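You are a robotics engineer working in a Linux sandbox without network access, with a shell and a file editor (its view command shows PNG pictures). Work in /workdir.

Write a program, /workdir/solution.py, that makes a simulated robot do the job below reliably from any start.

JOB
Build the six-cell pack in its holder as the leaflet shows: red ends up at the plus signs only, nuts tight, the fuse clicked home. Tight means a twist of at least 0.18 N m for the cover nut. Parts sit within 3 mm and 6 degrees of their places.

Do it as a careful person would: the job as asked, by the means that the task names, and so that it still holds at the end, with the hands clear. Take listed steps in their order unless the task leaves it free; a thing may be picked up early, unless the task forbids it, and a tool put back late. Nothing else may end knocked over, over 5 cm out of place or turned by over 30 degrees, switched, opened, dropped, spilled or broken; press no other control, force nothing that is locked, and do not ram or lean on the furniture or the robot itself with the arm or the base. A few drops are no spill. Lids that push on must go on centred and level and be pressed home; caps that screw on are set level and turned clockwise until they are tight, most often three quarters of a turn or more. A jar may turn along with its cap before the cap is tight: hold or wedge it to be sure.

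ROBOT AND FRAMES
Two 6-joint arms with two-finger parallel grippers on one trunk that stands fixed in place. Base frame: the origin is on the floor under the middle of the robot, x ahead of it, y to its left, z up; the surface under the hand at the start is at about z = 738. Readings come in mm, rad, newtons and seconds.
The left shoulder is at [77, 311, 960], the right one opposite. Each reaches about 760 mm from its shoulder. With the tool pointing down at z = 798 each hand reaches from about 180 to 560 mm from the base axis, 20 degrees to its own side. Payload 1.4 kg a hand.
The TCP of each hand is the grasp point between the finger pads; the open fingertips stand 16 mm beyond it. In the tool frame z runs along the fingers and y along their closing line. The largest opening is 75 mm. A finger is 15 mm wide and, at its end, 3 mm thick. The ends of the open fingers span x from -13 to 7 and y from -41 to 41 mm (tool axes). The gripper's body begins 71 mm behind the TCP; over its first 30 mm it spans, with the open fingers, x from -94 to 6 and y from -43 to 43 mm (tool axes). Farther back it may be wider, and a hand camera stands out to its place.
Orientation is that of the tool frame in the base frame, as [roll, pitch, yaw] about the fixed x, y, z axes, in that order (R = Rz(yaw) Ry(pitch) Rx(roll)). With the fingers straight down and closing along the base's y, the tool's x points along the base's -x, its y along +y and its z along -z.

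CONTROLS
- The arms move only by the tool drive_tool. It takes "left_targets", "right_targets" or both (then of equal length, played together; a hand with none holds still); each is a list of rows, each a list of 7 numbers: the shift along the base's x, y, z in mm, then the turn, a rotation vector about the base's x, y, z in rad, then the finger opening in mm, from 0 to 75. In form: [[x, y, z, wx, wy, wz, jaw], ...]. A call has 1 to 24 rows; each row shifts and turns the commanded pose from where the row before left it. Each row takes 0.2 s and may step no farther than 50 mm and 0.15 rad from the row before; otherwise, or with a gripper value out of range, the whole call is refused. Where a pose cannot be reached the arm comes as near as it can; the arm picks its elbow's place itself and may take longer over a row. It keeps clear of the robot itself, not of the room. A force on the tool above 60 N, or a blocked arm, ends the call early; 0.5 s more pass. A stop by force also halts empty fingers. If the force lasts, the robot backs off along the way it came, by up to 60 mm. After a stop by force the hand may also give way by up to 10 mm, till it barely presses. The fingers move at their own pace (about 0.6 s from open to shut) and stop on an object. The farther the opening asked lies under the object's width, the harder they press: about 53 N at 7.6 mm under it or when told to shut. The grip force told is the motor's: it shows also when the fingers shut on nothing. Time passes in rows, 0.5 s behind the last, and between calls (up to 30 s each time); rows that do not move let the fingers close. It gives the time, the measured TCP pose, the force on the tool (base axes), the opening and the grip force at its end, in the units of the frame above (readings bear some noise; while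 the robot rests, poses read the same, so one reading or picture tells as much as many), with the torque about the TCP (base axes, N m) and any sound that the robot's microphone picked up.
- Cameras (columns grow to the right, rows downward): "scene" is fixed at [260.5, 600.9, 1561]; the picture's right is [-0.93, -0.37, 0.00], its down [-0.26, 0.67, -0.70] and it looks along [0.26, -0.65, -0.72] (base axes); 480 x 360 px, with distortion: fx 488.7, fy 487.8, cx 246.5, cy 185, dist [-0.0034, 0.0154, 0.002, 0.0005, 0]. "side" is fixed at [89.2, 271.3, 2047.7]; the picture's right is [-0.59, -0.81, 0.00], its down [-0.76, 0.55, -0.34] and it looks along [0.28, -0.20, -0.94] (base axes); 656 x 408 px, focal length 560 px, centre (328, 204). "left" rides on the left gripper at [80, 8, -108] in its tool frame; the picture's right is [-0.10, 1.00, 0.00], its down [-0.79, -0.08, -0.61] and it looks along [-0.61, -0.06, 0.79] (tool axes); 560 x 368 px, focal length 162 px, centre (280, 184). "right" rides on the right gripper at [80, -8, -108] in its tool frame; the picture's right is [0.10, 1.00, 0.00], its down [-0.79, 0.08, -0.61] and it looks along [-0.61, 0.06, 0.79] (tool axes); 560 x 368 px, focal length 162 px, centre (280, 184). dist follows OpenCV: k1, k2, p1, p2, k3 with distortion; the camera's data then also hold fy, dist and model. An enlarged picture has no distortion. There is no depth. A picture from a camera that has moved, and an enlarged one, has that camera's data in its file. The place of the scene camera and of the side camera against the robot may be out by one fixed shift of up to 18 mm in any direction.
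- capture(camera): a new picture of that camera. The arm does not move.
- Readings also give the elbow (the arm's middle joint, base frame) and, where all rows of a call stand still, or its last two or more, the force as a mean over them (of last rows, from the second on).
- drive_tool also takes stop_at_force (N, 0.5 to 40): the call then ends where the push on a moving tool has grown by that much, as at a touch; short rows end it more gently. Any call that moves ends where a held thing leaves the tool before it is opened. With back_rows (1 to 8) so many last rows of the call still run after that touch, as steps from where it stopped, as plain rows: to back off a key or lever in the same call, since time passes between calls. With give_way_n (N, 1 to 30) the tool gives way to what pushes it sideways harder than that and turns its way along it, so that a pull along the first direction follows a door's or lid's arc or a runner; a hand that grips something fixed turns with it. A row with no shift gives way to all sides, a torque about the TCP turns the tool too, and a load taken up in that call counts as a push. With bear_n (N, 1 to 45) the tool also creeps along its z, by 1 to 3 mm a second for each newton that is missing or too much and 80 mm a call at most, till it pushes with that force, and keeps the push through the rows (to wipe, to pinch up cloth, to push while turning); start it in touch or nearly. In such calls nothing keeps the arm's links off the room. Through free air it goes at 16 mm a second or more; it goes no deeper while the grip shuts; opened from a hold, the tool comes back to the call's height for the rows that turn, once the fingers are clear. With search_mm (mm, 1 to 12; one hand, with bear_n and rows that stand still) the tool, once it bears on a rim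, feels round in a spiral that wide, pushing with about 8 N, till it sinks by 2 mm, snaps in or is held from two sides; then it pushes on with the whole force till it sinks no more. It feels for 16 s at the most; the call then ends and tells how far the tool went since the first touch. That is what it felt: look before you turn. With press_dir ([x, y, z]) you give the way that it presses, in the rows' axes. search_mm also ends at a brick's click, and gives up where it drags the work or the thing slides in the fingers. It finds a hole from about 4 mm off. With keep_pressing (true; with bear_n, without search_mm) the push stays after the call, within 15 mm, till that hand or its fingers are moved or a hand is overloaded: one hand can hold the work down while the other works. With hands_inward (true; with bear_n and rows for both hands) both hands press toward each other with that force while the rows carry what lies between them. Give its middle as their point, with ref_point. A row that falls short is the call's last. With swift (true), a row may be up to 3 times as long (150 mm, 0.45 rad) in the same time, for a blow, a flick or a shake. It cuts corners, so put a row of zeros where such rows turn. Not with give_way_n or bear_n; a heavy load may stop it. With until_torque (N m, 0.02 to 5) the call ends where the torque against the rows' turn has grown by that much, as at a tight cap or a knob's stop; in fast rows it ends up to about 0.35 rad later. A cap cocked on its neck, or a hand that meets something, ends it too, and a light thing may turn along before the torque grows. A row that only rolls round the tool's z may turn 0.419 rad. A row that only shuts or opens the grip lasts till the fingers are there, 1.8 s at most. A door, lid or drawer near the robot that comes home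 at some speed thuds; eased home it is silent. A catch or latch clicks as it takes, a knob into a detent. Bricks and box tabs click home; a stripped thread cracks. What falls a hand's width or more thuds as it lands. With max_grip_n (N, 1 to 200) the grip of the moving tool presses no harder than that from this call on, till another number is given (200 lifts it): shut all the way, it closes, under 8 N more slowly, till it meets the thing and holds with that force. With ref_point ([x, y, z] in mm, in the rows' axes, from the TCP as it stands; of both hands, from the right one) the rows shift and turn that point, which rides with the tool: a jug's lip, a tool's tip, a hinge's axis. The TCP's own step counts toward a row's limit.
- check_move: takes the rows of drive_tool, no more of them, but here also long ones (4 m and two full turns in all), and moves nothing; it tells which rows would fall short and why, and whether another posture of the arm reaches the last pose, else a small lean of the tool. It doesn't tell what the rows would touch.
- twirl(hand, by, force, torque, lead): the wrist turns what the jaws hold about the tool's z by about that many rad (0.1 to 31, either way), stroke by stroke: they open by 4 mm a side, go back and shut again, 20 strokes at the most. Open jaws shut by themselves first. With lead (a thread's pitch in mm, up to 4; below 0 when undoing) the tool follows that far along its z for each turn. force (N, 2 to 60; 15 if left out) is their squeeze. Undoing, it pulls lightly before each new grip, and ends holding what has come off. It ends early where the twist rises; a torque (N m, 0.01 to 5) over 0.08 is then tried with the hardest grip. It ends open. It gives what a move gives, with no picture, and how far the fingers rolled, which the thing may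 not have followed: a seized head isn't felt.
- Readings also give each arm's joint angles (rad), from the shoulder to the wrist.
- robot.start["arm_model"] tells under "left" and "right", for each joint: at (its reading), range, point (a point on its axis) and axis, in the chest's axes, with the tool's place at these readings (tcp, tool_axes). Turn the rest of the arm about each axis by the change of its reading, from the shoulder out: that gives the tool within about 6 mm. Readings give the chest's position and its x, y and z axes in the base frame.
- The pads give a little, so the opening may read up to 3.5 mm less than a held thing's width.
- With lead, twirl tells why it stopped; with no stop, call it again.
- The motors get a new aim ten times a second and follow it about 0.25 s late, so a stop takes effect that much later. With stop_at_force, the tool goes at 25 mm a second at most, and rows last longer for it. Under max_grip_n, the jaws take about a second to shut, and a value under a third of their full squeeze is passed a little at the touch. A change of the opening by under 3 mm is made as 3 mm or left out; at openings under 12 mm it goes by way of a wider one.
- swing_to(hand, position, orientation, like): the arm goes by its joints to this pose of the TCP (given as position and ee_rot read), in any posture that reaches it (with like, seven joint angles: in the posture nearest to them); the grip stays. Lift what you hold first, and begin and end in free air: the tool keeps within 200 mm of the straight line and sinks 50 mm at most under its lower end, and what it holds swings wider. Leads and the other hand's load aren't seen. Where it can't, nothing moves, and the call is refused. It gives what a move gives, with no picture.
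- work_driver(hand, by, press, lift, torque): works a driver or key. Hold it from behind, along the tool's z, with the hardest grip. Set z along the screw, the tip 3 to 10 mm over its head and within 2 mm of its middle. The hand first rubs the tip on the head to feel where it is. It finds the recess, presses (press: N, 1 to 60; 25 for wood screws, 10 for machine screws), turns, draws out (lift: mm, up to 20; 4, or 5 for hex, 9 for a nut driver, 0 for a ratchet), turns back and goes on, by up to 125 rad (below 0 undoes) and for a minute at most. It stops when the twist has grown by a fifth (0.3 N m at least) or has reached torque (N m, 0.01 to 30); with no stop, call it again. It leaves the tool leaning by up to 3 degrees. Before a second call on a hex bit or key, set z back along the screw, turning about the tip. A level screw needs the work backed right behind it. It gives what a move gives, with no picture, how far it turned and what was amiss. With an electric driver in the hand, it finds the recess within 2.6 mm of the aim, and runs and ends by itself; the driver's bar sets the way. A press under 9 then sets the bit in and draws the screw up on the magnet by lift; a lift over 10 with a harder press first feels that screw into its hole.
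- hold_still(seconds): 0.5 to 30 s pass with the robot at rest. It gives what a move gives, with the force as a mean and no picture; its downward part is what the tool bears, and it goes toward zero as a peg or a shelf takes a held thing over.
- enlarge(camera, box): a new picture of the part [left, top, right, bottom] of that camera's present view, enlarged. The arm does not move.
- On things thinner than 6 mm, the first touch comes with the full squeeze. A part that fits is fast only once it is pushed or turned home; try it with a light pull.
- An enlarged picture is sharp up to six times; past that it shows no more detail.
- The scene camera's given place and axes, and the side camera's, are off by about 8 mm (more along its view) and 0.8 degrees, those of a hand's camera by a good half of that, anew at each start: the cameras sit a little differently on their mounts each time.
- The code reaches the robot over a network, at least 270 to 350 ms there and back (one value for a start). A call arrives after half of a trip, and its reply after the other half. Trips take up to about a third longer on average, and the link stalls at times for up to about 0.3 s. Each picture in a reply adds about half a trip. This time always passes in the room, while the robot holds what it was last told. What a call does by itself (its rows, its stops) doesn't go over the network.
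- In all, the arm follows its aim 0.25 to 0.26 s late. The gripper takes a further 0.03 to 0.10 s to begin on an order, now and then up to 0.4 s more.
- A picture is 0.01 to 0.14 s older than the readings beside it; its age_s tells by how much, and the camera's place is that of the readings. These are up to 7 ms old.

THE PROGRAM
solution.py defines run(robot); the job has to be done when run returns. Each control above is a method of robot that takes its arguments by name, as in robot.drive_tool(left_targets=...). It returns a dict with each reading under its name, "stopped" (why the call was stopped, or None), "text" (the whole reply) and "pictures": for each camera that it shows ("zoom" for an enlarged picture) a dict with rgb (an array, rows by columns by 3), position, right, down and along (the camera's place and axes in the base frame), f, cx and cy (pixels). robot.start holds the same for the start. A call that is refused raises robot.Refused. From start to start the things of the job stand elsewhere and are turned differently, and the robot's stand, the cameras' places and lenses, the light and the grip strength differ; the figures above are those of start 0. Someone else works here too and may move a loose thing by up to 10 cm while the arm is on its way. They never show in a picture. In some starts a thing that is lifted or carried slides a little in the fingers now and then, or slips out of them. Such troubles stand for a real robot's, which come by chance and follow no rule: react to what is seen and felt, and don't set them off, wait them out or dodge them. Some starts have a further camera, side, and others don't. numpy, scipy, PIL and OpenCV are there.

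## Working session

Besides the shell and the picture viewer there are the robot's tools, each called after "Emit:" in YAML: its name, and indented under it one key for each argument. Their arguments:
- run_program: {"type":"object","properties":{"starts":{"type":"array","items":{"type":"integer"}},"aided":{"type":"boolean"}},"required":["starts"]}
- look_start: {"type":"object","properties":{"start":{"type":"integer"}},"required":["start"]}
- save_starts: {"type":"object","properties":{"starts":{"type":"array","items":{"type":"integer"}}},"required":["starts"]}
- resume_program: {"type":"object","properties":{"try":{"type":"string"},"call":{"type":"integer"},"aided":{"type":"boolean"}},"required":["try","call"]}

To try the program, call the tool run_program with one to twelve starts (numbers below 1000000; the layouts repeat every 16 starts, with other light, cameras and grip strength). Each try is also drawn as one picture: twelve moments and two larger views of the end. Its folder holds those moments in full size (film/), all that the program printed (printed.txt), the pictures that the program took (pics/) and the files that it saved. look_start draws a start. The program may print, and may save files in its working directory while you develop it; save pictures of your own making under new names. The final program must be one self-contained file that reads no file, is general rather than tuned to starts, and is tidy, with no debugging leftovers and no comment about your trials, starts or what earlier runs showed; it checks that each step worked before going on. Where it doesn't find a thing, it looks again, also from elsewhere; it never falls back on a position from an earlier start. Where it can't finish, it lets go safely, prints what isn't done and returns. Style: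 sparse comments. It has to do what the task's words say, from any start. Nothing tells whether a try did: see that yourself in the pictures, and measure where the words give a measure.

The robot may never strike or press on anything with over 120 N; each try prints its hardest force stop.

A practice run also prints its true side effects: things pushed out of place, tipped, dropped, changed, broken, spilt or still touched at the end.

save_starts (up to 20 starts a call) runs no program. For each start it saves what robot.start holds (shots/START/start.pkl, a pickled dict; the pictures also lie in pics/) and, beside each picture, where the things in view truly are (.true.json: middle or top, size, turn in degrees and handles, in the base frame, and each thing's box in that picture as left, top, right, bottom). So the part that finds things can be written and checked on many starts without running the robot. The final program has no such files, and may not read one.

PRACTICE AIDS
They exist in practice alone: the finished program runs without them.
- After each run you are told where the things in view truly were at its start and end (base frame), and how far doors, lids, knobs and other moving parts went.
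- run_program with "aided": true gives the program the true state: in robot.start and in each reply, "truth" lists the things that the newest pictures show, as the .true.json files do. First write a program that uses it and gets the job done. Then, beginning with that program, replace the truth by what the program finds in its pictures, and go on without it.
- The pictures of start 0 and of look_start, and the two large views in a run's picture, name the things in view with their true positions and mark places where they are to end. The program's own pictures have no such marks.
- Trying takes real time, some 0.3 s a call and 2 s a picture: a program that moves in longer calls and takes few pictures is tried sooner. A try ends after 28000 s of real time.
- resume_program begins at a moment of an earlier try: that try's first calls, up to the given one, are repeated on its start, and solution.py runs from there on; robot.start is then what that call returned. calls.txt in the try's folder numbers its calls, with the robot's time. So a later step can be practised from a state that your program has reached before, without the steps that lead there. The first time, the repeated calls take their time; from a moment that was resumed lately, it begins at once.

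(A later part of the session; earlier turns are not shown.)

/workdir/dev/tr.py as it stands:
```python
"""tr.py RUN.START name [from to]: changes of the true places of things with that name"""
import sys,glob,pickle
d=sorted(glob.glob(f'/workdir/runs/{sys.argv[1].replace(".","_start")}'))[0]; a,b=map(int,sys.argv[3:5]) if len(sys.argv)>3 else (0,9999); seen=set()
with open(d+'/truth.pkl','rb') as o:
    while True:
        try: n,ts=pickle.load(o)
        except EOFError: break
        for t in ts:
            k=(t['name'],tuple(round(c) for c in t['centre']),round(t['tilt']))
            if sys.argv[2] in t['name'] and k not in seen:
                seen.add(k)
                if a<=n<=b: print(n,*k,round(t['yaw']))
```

View /workdir/out/a.png

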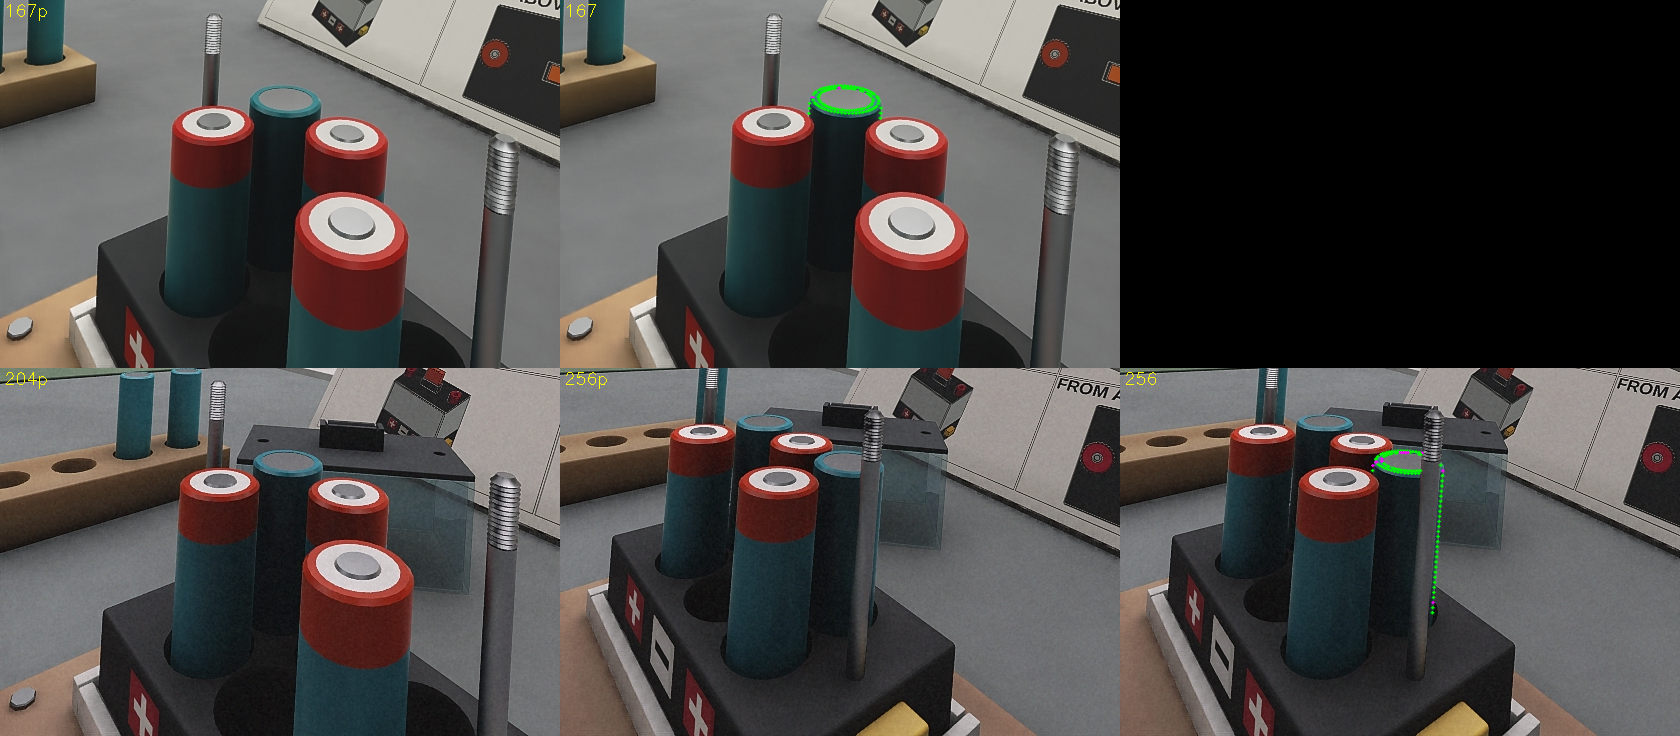

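```bash
cd /workdir && for s in 17 20 23 24; do echo == $s; awk '/^STEP 6/,/^STEP 7/' runs/033_start$s/log.txt | grep -E "PICK|>>|NOTE|grip 0|sight<|sight_held" | sed 's/contact board//; s/; the commanded.*//; s/M\[.*\] w/w/' | cut -c1-150; python dev/tr.py 033.$s "contact board" | awk '{printf "%s%s%s%s %s %s | ",$1,$4,$5,$6,$7,$8}' | cut -c1-700; echo; done
```

```text
== 17
PICK  right ease 1.52 w49.0 sw0 x-0 from [ 458.2 -181.4  762.9] y-63 t10 to [ 341.5 -182.5  767. ] y120 t10
  @297 sight<pick BOARD s0.97 n838 [ 453.9 -182.7  747. ] [  0.3  -0.1 117.2] moved[-5.6  1.4  1.7] 0.1s
  @301 sight<pick BOARD s0.95 n812 [ 454.3 -183.9  746.9] [  0.4  -0.2 117. ] moved[ 0.4 -1.2 -0.1] 0.1s
#306 r pick<fetch grip 0 F[ 0 -1  9] w0.0/38
>> : the fingers missed the contact board
PICK  right ease 1.52 w49.0 sw0 x-0 from [ 477.9 -173.2  761.7] y-63 t5 to [ 341.1 -181.9  766.6] y120 t5
  @332 sight<pick BOARD s0.97 n848 [ 473.4 -174.2  746.6] [  0.3  -0.1 116.7] moved[-5.5  1.2  2.1] 0.1s
  @336 sight<pick BOARD s0.96 n832 [ 473.4 -173.5  747. ] [  0.3  -0.3 116.8] moved[0.1 0.6 0.3] 0.1s
#339 r pick<fetch grip 0 F[ 1 -1  1] w48.1/50
  @341 sight_held<pick BOARD s0.92 n704 [ 472.5 -173.2  782.2] [  1.   -0.3 116.8] moved[-1.3  2.4 -0.1] 0.1s
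  @341 sight_held<pick BOARD s0.92 n701 [ 472.5 -173.2  782.2] [  1.   -0.3 116.8] moved[-2.9  5.5 -0.7] 0.2s
  @345 sight_held<set_down BOARD s0.91 n694 [ 339.3 -178.8  799.7] [ -0.2   0.4 -60. ] moved[ 0.1 -0.1  0.1] 0.1s
  @345 sight_held<set_down BOARD s0.91 n695 [ 339.3 -178.8  799.7] [ -0.3   0.4 -60. ] moved[ 1.9 -3.3  0.4] 0.2s
   NOTE 346 stopped in row 6 (right hand): the held thing left the tool
>> : stopped in row 6 (right hand): the held thing left the tool
>> : the part has slipped out of the fingers
PICK  left ease 1.52 w49.0 sw0 x0 from [ 339.  -174.1  765.2] y-60 t40 to [553.1  69.8 848.8] y-84 t40
  @377 sight<pick BOARD s0.93 n752 [ 339.9 -178.4  748.7] [ -0.1   0.2 -60.4] moved[-2.5  1.5 -0.1] 0.1s
  @381 sight<pick BOARD s0.86 n598 [ 340.2 -178.3  748.3] [ -0.2   0.3 -60.3] moved[ 0.3  0.1 -0.5] 0.1s
#384 l pick<fetch grip 0 F[-1  0  0] w48.1/50
  @386 sight_held<pick BOARD s0.83 n496 [ 339.4 -174.5  779.5] [ -0.5   1.5 -60.5] moved[-0.9  0.9 -0.7] 0.1s
  @386 sight_held<pick BOARD s0.84 n505 [ 339.4 -174.4  779.5] [ -0.4   1.5 -60.6] moved[-3.2  4.9 -1.2] 0.3s
  @389 sight_held<insert BOARD s0.76 n467 [552.1  62.6 861.2] [ -0.5  -0.3 -83.6] moved[ 0.  0. -0.] 0.1s
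  @389 sight_held<insert BOARD s0.77 n469 [552.1  62.6 861.2] [ -0.5  -0.3 -83.6] moved[-0.6  4.9 -0.3] 0.3s
1(457,-187,749) 0 116 | 306(476,-178,749) 0 116 | 339(477,-177,749) 0 116 | 340(475,-178,784) 1 116 | 342(381,-188,909) 5 -161 | 343(344,-184,840) 0 -61 | 344(344,-184,801) 0 -61 | 346(344,-183,749) 0 -61 | 384(345,-185,749) 0 -61 | 385(342,-180,779) 1 -61 | 387(558,56,860) 0 -84 | 392(559,55,861) 1 -85 | 395(561,55,854) 0 -85 | 398(561,56,852) 0 -85 | 401(560,56,849) 0 -85 | 402(560,56,848) 0 -85 | 404(560,56,835) 0 -85 | 407(561,56,835) 0 -85 | 410(560,56,832) 0 -85 | 524(560,55,832) 0 -85 | 547(559,55,832) 1 -85 | 548(561,55,832) 0 -86 | 555(560,55,832) 1 -85 | 579(561,56,832) 0 -85 | 584(561,54,832) 0 -84 | 590(559,56,832) 1 -85 | 592(560,54,832) 0 -85 | 602(560,55,833) 1 -86 | 638(560,5

== 20
PICK  left ease 1.56 w49.0 sw0 x0 from [343.5 -12.7 758.6] y-105 t-0 to [290.  238.5 758.4] y90 t-0
  @233 sight<pick BOARD s0.95 n850 [340.6 -15.1 739.9] [-0.3 -0.2 75.1] moved[-2.7 -1.1 -1.9] 0.1s
  @237 sight<pick BOARD s0.94 n806 [340.4 -15.4 739.8] [ 0.  -0.2 75.2] moved[-0.2 -0.3 -0.2] 0.1s
#239 l pick<fetch grip 0 F[ 0 -1  0] w48.2/54
  @241 sight_held<pick BOARD s0.92 n699 [338.9 -13.8 773.5] [ 0.5 -0.4 75.2] moved[1.1 1.8 0.5] 0.1s
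  @241 sight_held<pick BOARD s0.91 n696 [338.9 -13.8 773.6] [ 0.5 -0.4 75.2] moved[ 2.   5.4 -0.1] 0.3s
  @245 sight_held<set_down BOARD s0.87 n668 [288.8 240.6 791.6] [  0.2   0.6 -90.3] moved[ 0.  -0.   0.1] 0.1s
  @245 sight_held<set_down BOARD s0.88 n675 [288.8 240.5 791.6] [  0.2   0.5 -90.4] moved[-0.  -3.7  0.3] 0.2s
PICK  left ease 1.56 w49.0 sw0 x0 from [290.  244.3 759.5] y-90 t20 to [497.8 103.1 842.5] y-82 t20
  @253 sight<pick BOARD s0.12 n103 [303.2 241.4 738.2] [ -0.    0.1 -90.2] moved[13.2  1.4 -3.4] 0.1s
>> : the contact board is not as it was seen
PICK  left ease 1.51 w49.0 sw0 x-0 from [313.5 296.3 759.4] y-90 t15 to [497.9 102.6 842.4] y-82 t15
  @276 sight<pick BOARD s0.90 n774 [311.3 292.3 741.1] [ -0.1   0.3 -89.9] moved[-2.3 -0.4 -0.5] 0.1s
  @278 sight<pick BOARD s0.94 n769 [310.9 292.1 740.7] [ -0.2   0.2 -89.9] moved[-0.3 -0.2 -0.5] 0.1s
#281 l pick<fetch grip 0 F[0 1 1] w48.2/54
  @283 sight_held<pick BOARD s0.89 n645 [309.5 290.4 776.9] [ -0.3   0.2 -90. ] moved[-0.1  1.5 -0.4] 0.1s
  @283 sight_held<pick BOARD s0.89 n647 [309.5 290.5 776.9] [ -0.3   0.2 -90. ] moved[-0.1  5.3 -1.4] 0.2s
  @286 sight_held<insert BOARD s0.84 n644 [502.6  94.8 859.4] [ -0.   -0.5 -81.9] moved[-0.   0.1  0. ] 0.1s
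  @286 sight_held<insert BOARD s0.84 n647 [502.6  94.8 859.4] [  0.   -0.5 -81.9] moved[-0.6  4.1 -0.5] 0.4s
1(346,-27,741) 0 73 | 240(345,-25,774) 0 73 | 242(336,109,909) 0 155 | 243(304,227,870) 1 -93 | 244(303,227,792) 1 -93 | 246(304,227,751) 1 -93 | 247(304,227,749) 1 -93 | 248(305,228,742) 1 -92 | 249(305,227,741) 0 -92 | 252(328,280,741) 0 -92 | 281(329,280,741) 0 -92 | 282(326,280,777) 0 -92 | 284(510,79,859) 1 -84 | 289(506,80,847) 0 -84 | 292(507,81,847) 1 -84 | 295(508,80,851) 1 -84 | 298(507,80,847) 1 -84 | 301(506,79,845) 0 -85 | 304(506,79,844) 0 -85 | 307(506,80,842) 0 -84 | 310(506,80,828) 0 -84 | 311(506,80,827) 0 -84 | 313(506,79,824) 0 -84 | 431(507,79,824) 0 -84 | 434(507,78,824) 0 -85 | 485(507,80,824) 0 -85 | 499(508,80,824) 0 -84 | 520(506,80,824) 0 -84 | 600(506,81,824) 0 -8

== 23
PICK  right ease 1.56 w49.0 sw0 x-0 from [331.4 -82.4 755.2] y113 t10 to [ 499.8 -133.8  839.5] y88 t10
  @228 sight<pick BOARD s0.04 n37 [318.7 -88.6 737.7] [  0.1   0.  -63.8] moved[-11.5  -8.9   0.1] 0.1s
>> : the contact board is not as it was seen
PICK  right ease 1.56 w49.0 sw0 x-0 from [ 277.8 -117.1  755.9] y120 t10 to [ 499.8 -133.8  839.4] y88 t10
  @253 sight<pick BOARD s0.96 n822 [ 273.2 -110.6  738.2] [  0.1   0.2 -59.6] moved[-3.1  3.9 -0.1] 0.1s
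  @258 sight<pick BOARD s0.93 n794 [ 272.8 -110.3  738.2] [  0.1   0.3 -59.6] moved[-0.4  0.3  0. ] 0.1s
#261 r pick<fetch grip 0 F[1 0 1] w48.0/55
  @263 sight_held<pick BOARD s0.89 n672 [ 270.1 -112.8  775. ] [ -0.6   0.2 -59.7] moved[ 1.2 -1.8  0.1] 0.1s
  @263 sight_held<pick BOARD s0.89 n677 [ 270.1 -112.8  775.1] [ -0.6   0.2 -59.7] moved[ 3.1 -5.  -0.8] 0.2s
  @267 sight_held<insert BOARD s0.85 n684 [ 499.1 -127.6  860.6] [ -0.    0.5 -91.3] moved[-0.  -0.1  0.1] 0.1s
  @267 sight_held<insert BOARD s0.85 n682 [ 499.1 -127.6  860.6] [ -0.    0.5 -91.3] moved[-0.1 -3.9  0. ] 0.5s
1(334,-79,738) 0 -65 | 227(306,-94,738) 0 -62 | 228(279,-110,738) 0 -58 | 261(278,-110,738) 0 -58 | 262(276,-112,774) 1 -58 | 264(503,-118,861) 0 -90 | 270(503,-121,845) 0 -90 | 273(504,-122,841) 0 -91 | 279(505,-122,839) 0 -91 | 285(505,-122,838) 0 -91 | 288(505,-122,825) 1 -91 | 291(505,-122,821) 1 -90 | 295(505,-122,821) 0 -91 | 338(505,-121,821) 0 -90 | 410(506,-122,821) 0 -90 | 427(505,-123,821) 1 -91 | 431(505,-123,821) 0 -90 | 458(504,-123,821) 0 -91 | 488(504,-122,821) 0 -90 | 765(507,-122,821) 1 -90 | 

== 24
PICK  left ease 0.86 w49.0 sw0 x0 from [423.3 -27.2 765.4] y-93 t20 to [337.8 176.3 765.4] y60 t20
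  @231 sight<pick BOARD s0.93 n796 [420.9 -34.  748.1] [-0.1  0.4 86.7] moved[-2.3 -2.6  0.3] 0.1s
  @236 sight<pick BOARD s0.91 n771 [421.1 -34.3 747.8] [ 0.1  0.5 86.7] moved[ 0.2 -0.3 -0.2] 0.1s
#239 l pick<fetch grip 0 F[ 2 -1  1] w47.7/57
  @241 sight_held<pick BOARD s0.87 n638 [418.4 -32.9 780.7] [ 0.7  0.2 86.6] moved[-0.3  2.5 -0.1] 0.1s
  @241 sight_held<pick BOARD s0.87 n637 [418.4 -32.9 780.8] [ 0.7  0.2 86.6] moved[-0.   6.4 -1. ] 0.2s
  @244 sight_held<set_down BOARD s0.84 n619 [341.  181.3 794.7] [  -0.2    0.1 -120.1] moved[-0.  -0.1  0.1] 0.1s
  @244 sight_held<set_down BOARD s0.84 n619 [340.9 181.3 794.7] [  -0.2    0.1 -120.1] moved[-2.1 -3.8  0.2] 0.3s
PICK  right ease 0.86 w49.0 RELAY sw0 x34 from [319.9 145.3 765. ] y60 t35 to [400.  -40.1 895. ] y90 t35
  @254 sight<pick BOARD s0.92 n750 [340.6 183.5 747.7] [  -0.1   -0.1 -119.5] moved[ 0.6  3.5 -0.1] 0.1s
  @258 sight<pick BOARD s0.89 n663 [340.1 184.5 747.3] [  -0.2   -0.1 -119.5] moved[-0.5  1.  -0.4] 0.1s
#262 r pick<fetch grip 0 F[2 2 1] w48.0/57
  @264 sight_held<pick BOARD s0.82 n500 [336.7 181.7 779.6] [  -0.2   -1.1 -119.7] moved[-1.  -0.7 -0.3] 0.1s
  @264 sight_held<pick BOARD s0.81 n496 [336.7 181.6 779.6] [  -0.2   -1.1 -119.7] moved[ -2.   -2.4 -14.9] 0.3s
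PICK  left ease 0.77 w49.0 sw0 x-34 from [398.9  44.1 890.8] y-90 t70 to [589.5  28.  842.4] y-89 t70
  @268 sight<pick BOARD s0.74 n329 [399.2   0.3 880.6] [  0.   -0.5 -89.8] moved[ 0.3 -1.3  1.3] 0.1s
  @272 sight<pick BOARD s0.65 n90 [397.8  -3.8 880.6] [ -0.2  -0.2 -89.9] moved[-1.4 -4.1 -0. ] 0.1s
#274 l pick<fetch grip 0 F[-1  0  0] w48.0/57
  @280 sight_held<pick BOARD s0.29 n34 [396.5  -5.4 917.1] [ -0.7   0.3 -90.3] moved[ 1.3  0.4 -1.9] 0.0s
  @280 sight_held<pick BOARD s0.45 n53 [394.9  -4.  925.6] [ -0.8  -9.6 -89.7] moved[-0.3  3.2 -8.4] 0.2s
>> : the contact board is not in the fingers as it was taken
  @283 sight_held<set_down BOARD s0.87 n130 [388.5 119.5 847.7] [  0.7  72.3 -29.5] moved[-2.   1.4  0.6] 0.0s
  @283 sight_held<set_down BOARD s0.90 n133 [387.6 120.9 850.6] [ -1.5  72.1 -32. ] moved[-15.4  10.3   0.3] 0.2s
PICK  left ease 0.63 w49.0 RELAY sw0 x-34 from [351.9 174.3 762.8] y-46 t36 to [400.   40.  894.9] y-90 t35
  @313 sight<pick BOARD s0.94 n752 [379.8 141.8 745.3] [ -0.    0.2 -45.8] moved[-0.1 -3.6 -0.8] 0.1s
  @316 sight<pick BOARD s0.93 n677 [379.6 140.6 744.2] [ -0.1   0.3 -45.9] moved[-0.2 -1.2 -1. ] 0.1s
#320 l pick<fetch grip 0 F[-1  0  0] w48.0/57
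  @322 sight_held<pick BOARD s0.85 n508 [380.4 140.7 782. ] [ -0.3   0.6 -45.9] moved[-0.8  1.4 -0.5] 0.1s
  @322 sight_held<pick BOARD s0.85 n507 [380.4 140.8 782. ] [ -0.2   0.6 -45.9] moved[ -2.1   2.7 -15.1] 0.2s
PICK  right ease 0.45 w49.0 sw0 x34 from [404.1 -41.4 888.1] y90 t70 to [591.9 -57.1 841.6] y91 t70
  @326 sight<pick BOARD s0.79 n324 [402.1   3.6 878.7] [  0.3   0.4 -89.3] moved[-1.7  2.4  1.4] 0.1s
  @331 sight<pick BOARD s0.80 n128 [402.8   2.8 878. ] [  0.2   0.2 -89.3] moved[ 0.7 -0.8 -0.7] 0.1s
#335 r pick<fetch grip 0 F[-1  0  0] w48.2/57
  @341 sight_held<pick BOARD s0.71 n131 [402.8   4.2 914.3] [ -0.2   0.4 -89.3] moved[ 0.   0.1 -1.1] 0.0s
  @341 sight_held<pick BOARD s0.70 n128 [402.9   4.3 914.3] [ -0.2   0.4 -89.3] moved[ -0.1  -0.1 -15.9] 0.2s
  @344 sight_held<insert BOARD s0.73 n138 [592.2 -10.4 869.5] [ -0.1  -0.  -88.7] moved[ 0.2 -0.  -0. ] 0.0s
  @344 sight_held<insert BOARD s0.72 n136 [592.3 -10.4 869.5] [ -0.1  -0.  -88.8] moved[  0.1  -0.8 -14.9] 0.2s
1(421,-33,746) 0 87 | 239(418,-33,746) 0 87 | 240(418,-32,779) 1 86 | 242(361,94,904) 13 178 | 243(338,177,795) 0 -120 | 245(338,179,756) 0 -120 | 246(338,179,755) 0 -120 | 247(339,178,755) 1 -120 | 248(341,179,747) 1 -120 | 249(341,179,746) 0 -120 | 262(340,181,746) 0 -120 | 263(337,176,778) 1 -120 | 265(397,0,878) 0 -90 | 274(396,0,878) 0 -90 | 279(394,0,913) 1 -90 | 281(390,116,870) 72 -31 | 282(389,117,849) 72 -31 | 284(392,115,807) 71 -31 | 285(391,116,803) 71 -32 | 286(391,116,805) 71 -32 | 287(392,116,798) 71 -32 | 288(377,141,746) 0 -46 | 321(377,141,783) 0 -46 | 323(402,-1,876) 0 -90 | 335(401,-1,876) 0 -90 | 340(403,-1,912) 1 -90 | 342(591,-15,867) 0 -89 | 347(590,-20,852) 0 -89 | 
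```

```bash
cd /workdir && wc -l src/*.py
```

```text
  132 src/a_geom.py
  327 src/b_vision.py
   65 src/c_shapes.py
  211 src/d_arm.py
  208 src/e_plan.py
  164 src/f_scene.py
  293 src/g_bench.py
  311 src/h_job.py
 1711 total
```

```bash
cd /workdir && cat src/h_job.py
```

```text
# ------------------------------------------------------------------ the job

BOARD_SEAT, COVER_SEAT = 74.4, 30.7
LID = COVER_SEAT + COVER_H
FUSE_SEAT = LID + SOCKET_H

LEAFLET = [(kind, (i * PITCH, j * PITCH / 2, CELL_SEAT))
           for kind, i, j in ((PLUS, 0, 1), (PLUS, -1, -1), (PLUS, 1, -1), (MINUS, -1, 1), (MINUS, 1, 1), (MINUS, 0, -1))]
LEAFLET += [(CONTACT_BOARD, (0, 0, BOARD_SEAT)), (PACK_COVER, (0, 0, COVER_SEAT)),
            (COVER_NUT, (POST, 0, LID)), (COVER_NUT, (-POST, 0, LID)), (PLUG_FUSE, (0, 0, FUSE_SEAT))]

# Heights of a part's origin over the plate: where it is clear of all, where it enters, where it may be let go
# if it sticks, where it is let go. play: how far off it may be as it enters. ends: how far from its middle it
# enters. push: the most that it is urged with (N).
Way = collections.namedtuple("Way", "clear mouth enough stop play ends push")
WAYS = {PLUS: Way(90, DECK, 23, 18, 2.5, 0, 1.2), MINUS: Way(90, DECK, 23, 18, 2.5, 0, 1.2),
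        CONTACT_BOARD: Way(112, POST_TOP, BOARD_SEAT + 3, BOARD_SEAT, 1, POST, 1.2),
        PACK_COVER: Way(114, POST_TOP - 52, COVER_SEAT + 3, COVER_SEAT, 1, POST, 1.2),
        COVER_NUT: Way(110, POST_TOP, 93, 90, 1.5, 0, 1.2),
        PLUG_FUSE: Way(124, FUSE_SEAT + 11.5, FUSE_SEAT + 10.3, FUSE_SEAT + 7.7, 1, 10, 3.6)}

# To press with shut fingers, and with a grip: their opening, the point of the tool that comes to the part's top,
# the yaws that will do, and the greatest force.
Push = collections.namedtuple("Push", "jaw point yaws most")
PUSHES = Push(0.0, np.array([5.5, 0, 16]), rad(np.arange(-60, 61, 15)), 26), Push(29 + SPARE, PINCH - 5 * EZ, [0], 44)


class Gauge:
    """Measures where the held part is against the pack, with the worker's camera and perhaps the other hand's."""

    def __init__(self, scene, seat, arm, *watchers):
        self.scene, self.seat, self.arm, self.drift = scene, seat, arm, np.eye(4)
        self.skews = {eye: (np.eye(4), ARM_DOUBT) for eye in (*watchers, arm)}
        self.read(8, afresh=True)

    def views(self, eye, afresh):
        part, (holder, case) = self.arm.held, self.scene.built[:2]
        small = part.kind.hull.radius < 25
        if afresh or not small:
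            yield eye.look(np.vstack([part.corners, holder.corners, case.corners]), 4)
        if small:
            yield eye.look(around(np.vstack([part.corners, Thing(part.kind, case.T @ self.seat).corners]), 8))

    def read(self, slack=3, afresh=False):
        """Sets pose, the part's pose in the case's frame."""
        arm, part, case = self.arm, self.arm.held, self.scene.built[1]
        arm.check_grip()
        part.T = self.drift @ arm.T @ arm.hold
        estimates = [(inv(case.T) @ part.T, spread(slack, slack))]
        for eye, (skew, cov) in self.skews.items():
            hand = [] if eye is arm else [(fingers(arm.width), skew @ part.T @ inv(arm.hold), 1.5)]
            cov = cov + (spread(1.5, 0.2) if eye is arm else spread(0.3, 0.05))
            for i, view in enumerate(self.views(eye, afresh)):
                guess = view.tool @ arm.hold if eye is arm else skew @ part.T
                skew, cov = self.skews[eye] = self.scene.anchor(view, skew, cov, afresh and not i, hand)
            others = self.scene.scenery(view, part.middle, part, skew=skew) + hand
            for reach in slack, 12:
                fit = locate(view, part.kind.shape, [guess], spread(reach, (reach, reach, 0.1 if part.kind.round else reach)),
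                             reach, others, 1 if reach < 4 else 3)
                if fit.good:
                    unsure = fit.cov(spread(10, 5)) + carried(cov, fit.T, skew @ case.T)
                    estimates.append((inv(skew @ case.T) @ fit.T, unsure + spread(0.15, 0.1) + along(view, fit.T)))
                    arm.hold = inv(view.tool) @ fit.T if eye is arm else arm.hold
                    break
        if len(estimates) == 1:
            raise Setback(f"the {part.kind.name} is not to be seen in the fingers")
        self.pose = blend(estimates)
        part.T = case.T @ self.pose
        self.drift = part.T @ inv(arm.T @ arm.hold)


def along(view, T):
    """Covariance for how poorly one picture tells a distance."""
    ray = np.r_[apply(inv(T), view.T[:3, 3]), 0, 0, 0]
    return 0.005**2 * np.outer(ray, ray)


class Job(Bench):
    @property
    def case(self):
        return self.built[1]

    def skew(self, arm, doubted=None):
        """How far this arm's reckoning is off at the pack."""
        view = arm.look(np.vstack([t.corners for t in self.built]), 4)
        return self.anchor(view, np.eye(4), ARM_DOUBT, True, doubted=doubted)[0]

    def rise(self, arm, thing, seat):
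        """Measures a part that sits in the pack, and gives its height over its seat."""
        skew, kind = self.skew(arm, thing), thing.kind
        home, most = flat((*thing.T[:2, 3], seat + self.case.T[2, 3]), heading(thing.T[:3, 0])), WAYS[kind].enough - seat
        guesses = [skew @ home @ resting(h, 0, cocked) for h in np.arange(0, most + 2, 4)
                   for cocked in ((0, -10, 10) if kind is PLUG_FUSE else (0,))]
        view = arm.look(np.vstack([around(Thing(kind, T).corners, 3) for T in guesses]))
        lean, others = 3 if kind in (PLUS, MINUS, PLUG_FUSE) else 1, self.scenery(view, thing.middle, thing, skew=skew)
        fit = locate(view, kind.shape, guesses, spread((0.5, 0.5, 4), (lean, lean, 0.5)), 5, others, 6)
        off = (inv(skew @ home) @ fit.T)[:3, 3]
        if not fit.good or norm(off[:2]) > 3 or not -2.5 < off[2] < most + 3 or agreement(view, kind.shape, fit.T, others) < 0.5:
            raise Setback(f"the {kind.name} is not in its place")
        thing.T = inv(skew) @ fit.T if kind in (PLUS, MINUS, CONTACT_BOARD) else shifted(home, off[2] * EZ)
        return off[2]

    def feed(self, gauge, way, aside):
        """Lowers the held part into its place in small steps, by sight. False if it sticks."""
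        arm, part, stalls, last = gauge.arm, gauge.arm.held, 0, np.inf
        for _ in range(24):
            height = gauge.pose[2, 3] + way.ends * abs(gauge.pose[2, 0])
            over, off = height - way.mouth, norm((gauge.pose - gauge.seat)[:2, 3] - aside)
            drop = np.clip(0.6 * over + 0.5, 0.5, 20) * (off < 6)
            if over < -2.5 or over < 2.5 * way.play and off < way.play - 1:
                drop = min(height - way.stop, 16)
            if over < 1 and height > last - 0.4:
                stalls, drop = stalls + 1, 0.5
            elif over < -2.5:
                stalls = min(stalls, 1)
            last = height
            if height < way.stop + 2 or stalls > (3 if height < way.enough else 5) or arm.T[2, 3] - arm.goal[2, 3] > 14:
                break
            if stalls > 3:
                arm.wiggle(1.5 * stalls - 3.5)
            else:
                want = self.case.T @ pose((*(gauge.seat[:2, 3] + aside), gauge.pose[2, 3] - drop), gauge.seat[:3, :3])
                if part.kind.round:
                    want = pose(want[:3, 3], rot(between(part.T[:3, 2], EZ)) @ part.T[:3, :3])
                arm.move(want @ inv(part.T) @ arm.goal, 4, wrench(-EZ * way.push * stalls / 3, part.T[:3, 3] - arm.T[:3, 3]))
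            gauge.read()
        return height < way.enough and off < 3.5

    def plug(self, arm, point, travel, most):
        """Pushes the gripped fuse, at a point in the tool's frame, on into its socket. False if it stays where it is."""
        start = arm.T[2, 3]
        arm.shift(EZ * (start - travel - arm.goal[2, 3]), 4)
        arm.bear(apply(arm.goal, point), travel, most)
        return arm.snapped or arm.T[2, 3] < start - travel + 8

    def watchers(self, arm, x):
        """Brings the other hand's camera up, if there is a place for it."""
        other = self.other(arm)
        P = vantage(other, arm, arm.goal, apply(self.case.T, (x, 0, 92)),
                    np.vstack([self.built[0].corners, apply(arm.goal @ arm.hold, arm.held.kind.hull.points[::20])]))
        if P is None:
            return []
        other.jaw = 75.0
        self.cross(other, P)
        return [other]

    def insert(self, kind, x, y):
        """Fetches a part, feeds it into its place and lets go. Gives the arm, which is left over the part."""
        way, watchers = WAYS[kind], []
        lowest = FUSE_SEAT if kind is PLUG_FUSE else way.stop
        plan = self.fetch(kind, [self.case.T @ pose((x, y, lowest)) @ S for S in kind.turns])
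        arm, part, seat = plan.arm, plan.arm.held, inv(self.case.T) @ plan.goal
        self.travel(arm, shifted(plan.goal, EZ * (way.clear - lowest)) @ inv(arm.hold))
        for again, aside in enumerate(np.array([(0, 0), (0, 0), (0.7, 0.7), (-0.7, -0.7), (0.7, -0.7), (-0.7, 0.7)])):
            if not watchers and (again or way.play < 2):
                watchers = self.watchers(arm, x)
            arm.settle()
            self.sight_held(arm)
            gauge = Gauge(self, seat, arm, *watchers)
            if kind is PLUG_FUSE:
                aside = aside + (inv(self.case.T) @ self.part(PACK_COVER).T)[:2, 3]
            fed = self.feed(gauge, way, aside)
            if fed and (kind is not PLUG_FUSE or self.plug(arm, arm.hold[:3, 3], gauge.pose[2, 3] - FUSE_SEAT, 17)):
                break
            arm.shift(EZ * (arm.T[2, 3] - arm.goal[2, 3] + 8 + max(0, way.mouth - gauge.pose[2, 3])), 4, load=NO_LOAD)
        else:
            raise Setback(f"the {kind.name} does not go in")
        arm.shift(0 * EZ, load=NO_LOAD)
        arm.let_go(SPARE - 2)
        part.T = self.case.T @ seat
        self.loose.remove(part)
        self.built.append(part)
        return arm

    def part(self, kind):
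        return next(t for t in reversed(self.built) if t.kind is kind)

    def hover(self, part):
        """Brings a hand over a part in the pack. Gives the arm and the pose at which it would touch or grip its top."""
        def touching(yaw, tilt):
            return tool((*part.middle[:2], part.corners[:, 2].max()), yaw, tilt) @ pose(-push.point)

        push, square = PUSHES[part.kind is PLUG_FUSE], wrap(heading(self.case.T[:3, 1]), np.pi)
        _, arm, yaw, tilt = max(((min(0.8, self.ease(part, arm, push.jaw, touching(square + yaw, tilt))) - tilt - 0.2 * abs(yaw),
                                  arm, square + yaw, tilt)
                                 for arm in self.arms for yaw in push.yaws for tilt in TILTS[TILTS > 0.1]), key=FIRST)
        arm.jaw = max(arm.jaw, push.jaw + SPARE)
        self.travel(arm, shifted(touching(yaw, tilt), (51 - push.point[2]) * EZ))
        return arm, functools.partial(touching, yaw, tilt)

    def press(self, part, seat):
        """Presses a part down; the fuse is gripped, so that it stays straight until it snaps in. Gives the arm."""
        arm, touching = self.hover(part)
        travel, push = self.rise(arm, part, seat), PUSHES[part.kind is PLUG_FUSE]
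        arm.jaw, over = push.jaw, (24 - push.point[2]) * EZ
        arm.move(shifted(self.skew(arm) @ touching(), over), 5)
        arm.trim(1.2)
        arm.shift(-over, 3)
        if push.jaw:
            arm.trim(1.2)
            arm.grip(0)
            self.plug(arm, push.point, travel, push.most)
            arm.grip(push.jaw)
        else:
            arm.bear(apply(arm.goal, push.point), travel, push.most)
        arm.shift(over + 27 * EZ, 8)
        arm.grip(50)
        return arm

    def stroke(self, nut):
        """The arm, and the poses of the longest clockwise stroke that it can make round a nut."""
        axis, best = apply(self.case.T, (*apply(inv(self.case.T), nut.middle)[:2], LID + 3)), (0, None, None)
        for arm, tilt in itertools.product(self.arms, rad((20, 25, 30, 35, 40, 45))):
            P = tool(axis, 0, tilt) @ pose(-PINCH)
            P = shifted(P, EZ * (axis[2] - apply(P, TIP_CORNERS)[:, 2].min()))
            ring = [turned(P, EZ * yaw, axis) for yaw in rad(np.arange(150, -151, -6))]
            for easy, poses in itertools.groupby(ring, lambda T: self.ease(nut, arm, 18, T) > 0.3):
                poses = list(poses)
                cut = max(0, len(poses) - 24)
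                if easy and (worth := min(len(poses), 26) - 20 * tilt + 20) > best[0]:
                    best = worth, arm, poses[cut // 2:][:24]
        if best[1] is None:
            raise Setback("no hand can turn the nut")
        return best[1:]

    def tighten(self, nut):
        """Runs a nut down, stroke by stroke, until it sits on the lid and resists."""
        arm, stroke = self.stroke(nut)
        stroke, lead = [inv(self.case.T) @ T for T in stroke], 0.8 * (len(stroke) - 1) / 60
        arm.jaw = 18 + SPARE
        self.travel(arm, shifted(self.case.T @ stroke[0], 25 * EZ))
        firm, idle = 0, 0
        for _ in range(18):
            gap = self.rise(arm, nut, LID)
            if firm > 1 and gap < 1.5:
                return arm.shift(45 * EZ, 10)
            path = list(self.skew(arm) @ self.case.T @ stroke)
            arm.move(path[0], 5)
            arm.trim(1.2)
            idle += gap < 1
            for _ in range(int(np.clip(gap / lead, 1, 5))):
                arm.grip(0)
                try:
                    arm.play(path[1:], [wrench(-1.5 * (gap > 4.5) * EZ)] * len(path), until_torque=0.3 if idle < 7 else 0.21)
                    firm = 0
                except Stopped as stop:
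                    firm += "torque" in str(stop)
                arm.grip(18 + SPARE)
                done = min(range(len(path)), key=lambda i: norm(rotvec(inv(path[i]) @ arm.T)))
                arm.play(path[done::-1], [NO_LOAD] * len(path))
                if firm > 1:
                    break
        raise Setback("the nut does not come tight")

    def finish(self, arm, part, seat):
        """Sees a part home."""
        if part.kind is COVER_NUT:
            return self.tighten(part)
        for last in False, False, True:
            gap, snapped = self.rise(arm, part, seat), any(a.snapped for a in self.arms)
            if gap < 1.5 + snapped and (snapped or last or part.kind is not PLUG_FUSE):
                return
            if not last:
                arm = self.press(part, seat)
        raise Setback(f"the {part.kind.name} does not go home")

    def recover(self, n, kind, place):
        """Empties the hands and looks at everything anew. The part in hand may have dropped into its place."""
        self.withdraw()
        self.built[n:] = [Thing(kind, self.case.T @ pose(place))]
        try:
            self.rise(self.hover(self.built[n])[0], self.built[n], place[2])
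        except Setback:
            self.built.pop()
        self.survey()
        if sum(t.kind is kind for t in self.rest()) > STOCK[kind]:
            del self.built[n:]

    def step(self, n, kind, place):
        self.tried = []
        for arm in self.arms:
            arm.snapped = False
        for attempt in range(6):
            try:
                if attempt:
                    self.recover(n, kind, place)
                arm = self.insert(kind, *place[:2]) if len(self.built) <= n else self.hover(self.built[n])[0]
                return self.finish(arm, self.built[n], place[2])
            except (Setback, self.robot.Refused) as trouble:
                print(f"{kind.name}: {trouble}")
        raise Setback(f"the {kind.name} could not be fitted")


def run(robot):
    job, done = Job(robot), 0
    try:
        try:
            job.get_bearings()
        except Setback:
            job.get_bearings()
        for kind, place in LEAFLET:
            job.step(done + 2, kind, place)
            done += 1
    except (Setback, robot.Refused) as trouble:
        print(f"Stopping: {trouble}.")
    for _ in range(2):
        with contextlib.suppress(Setback, robot.Refused):
            job.withdraw()
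    print("Not done: " + ", ".join(kind.name for kind, _ in LEAFLET[done:]) if LEAFLET[done:] else "The pack is built.")
```

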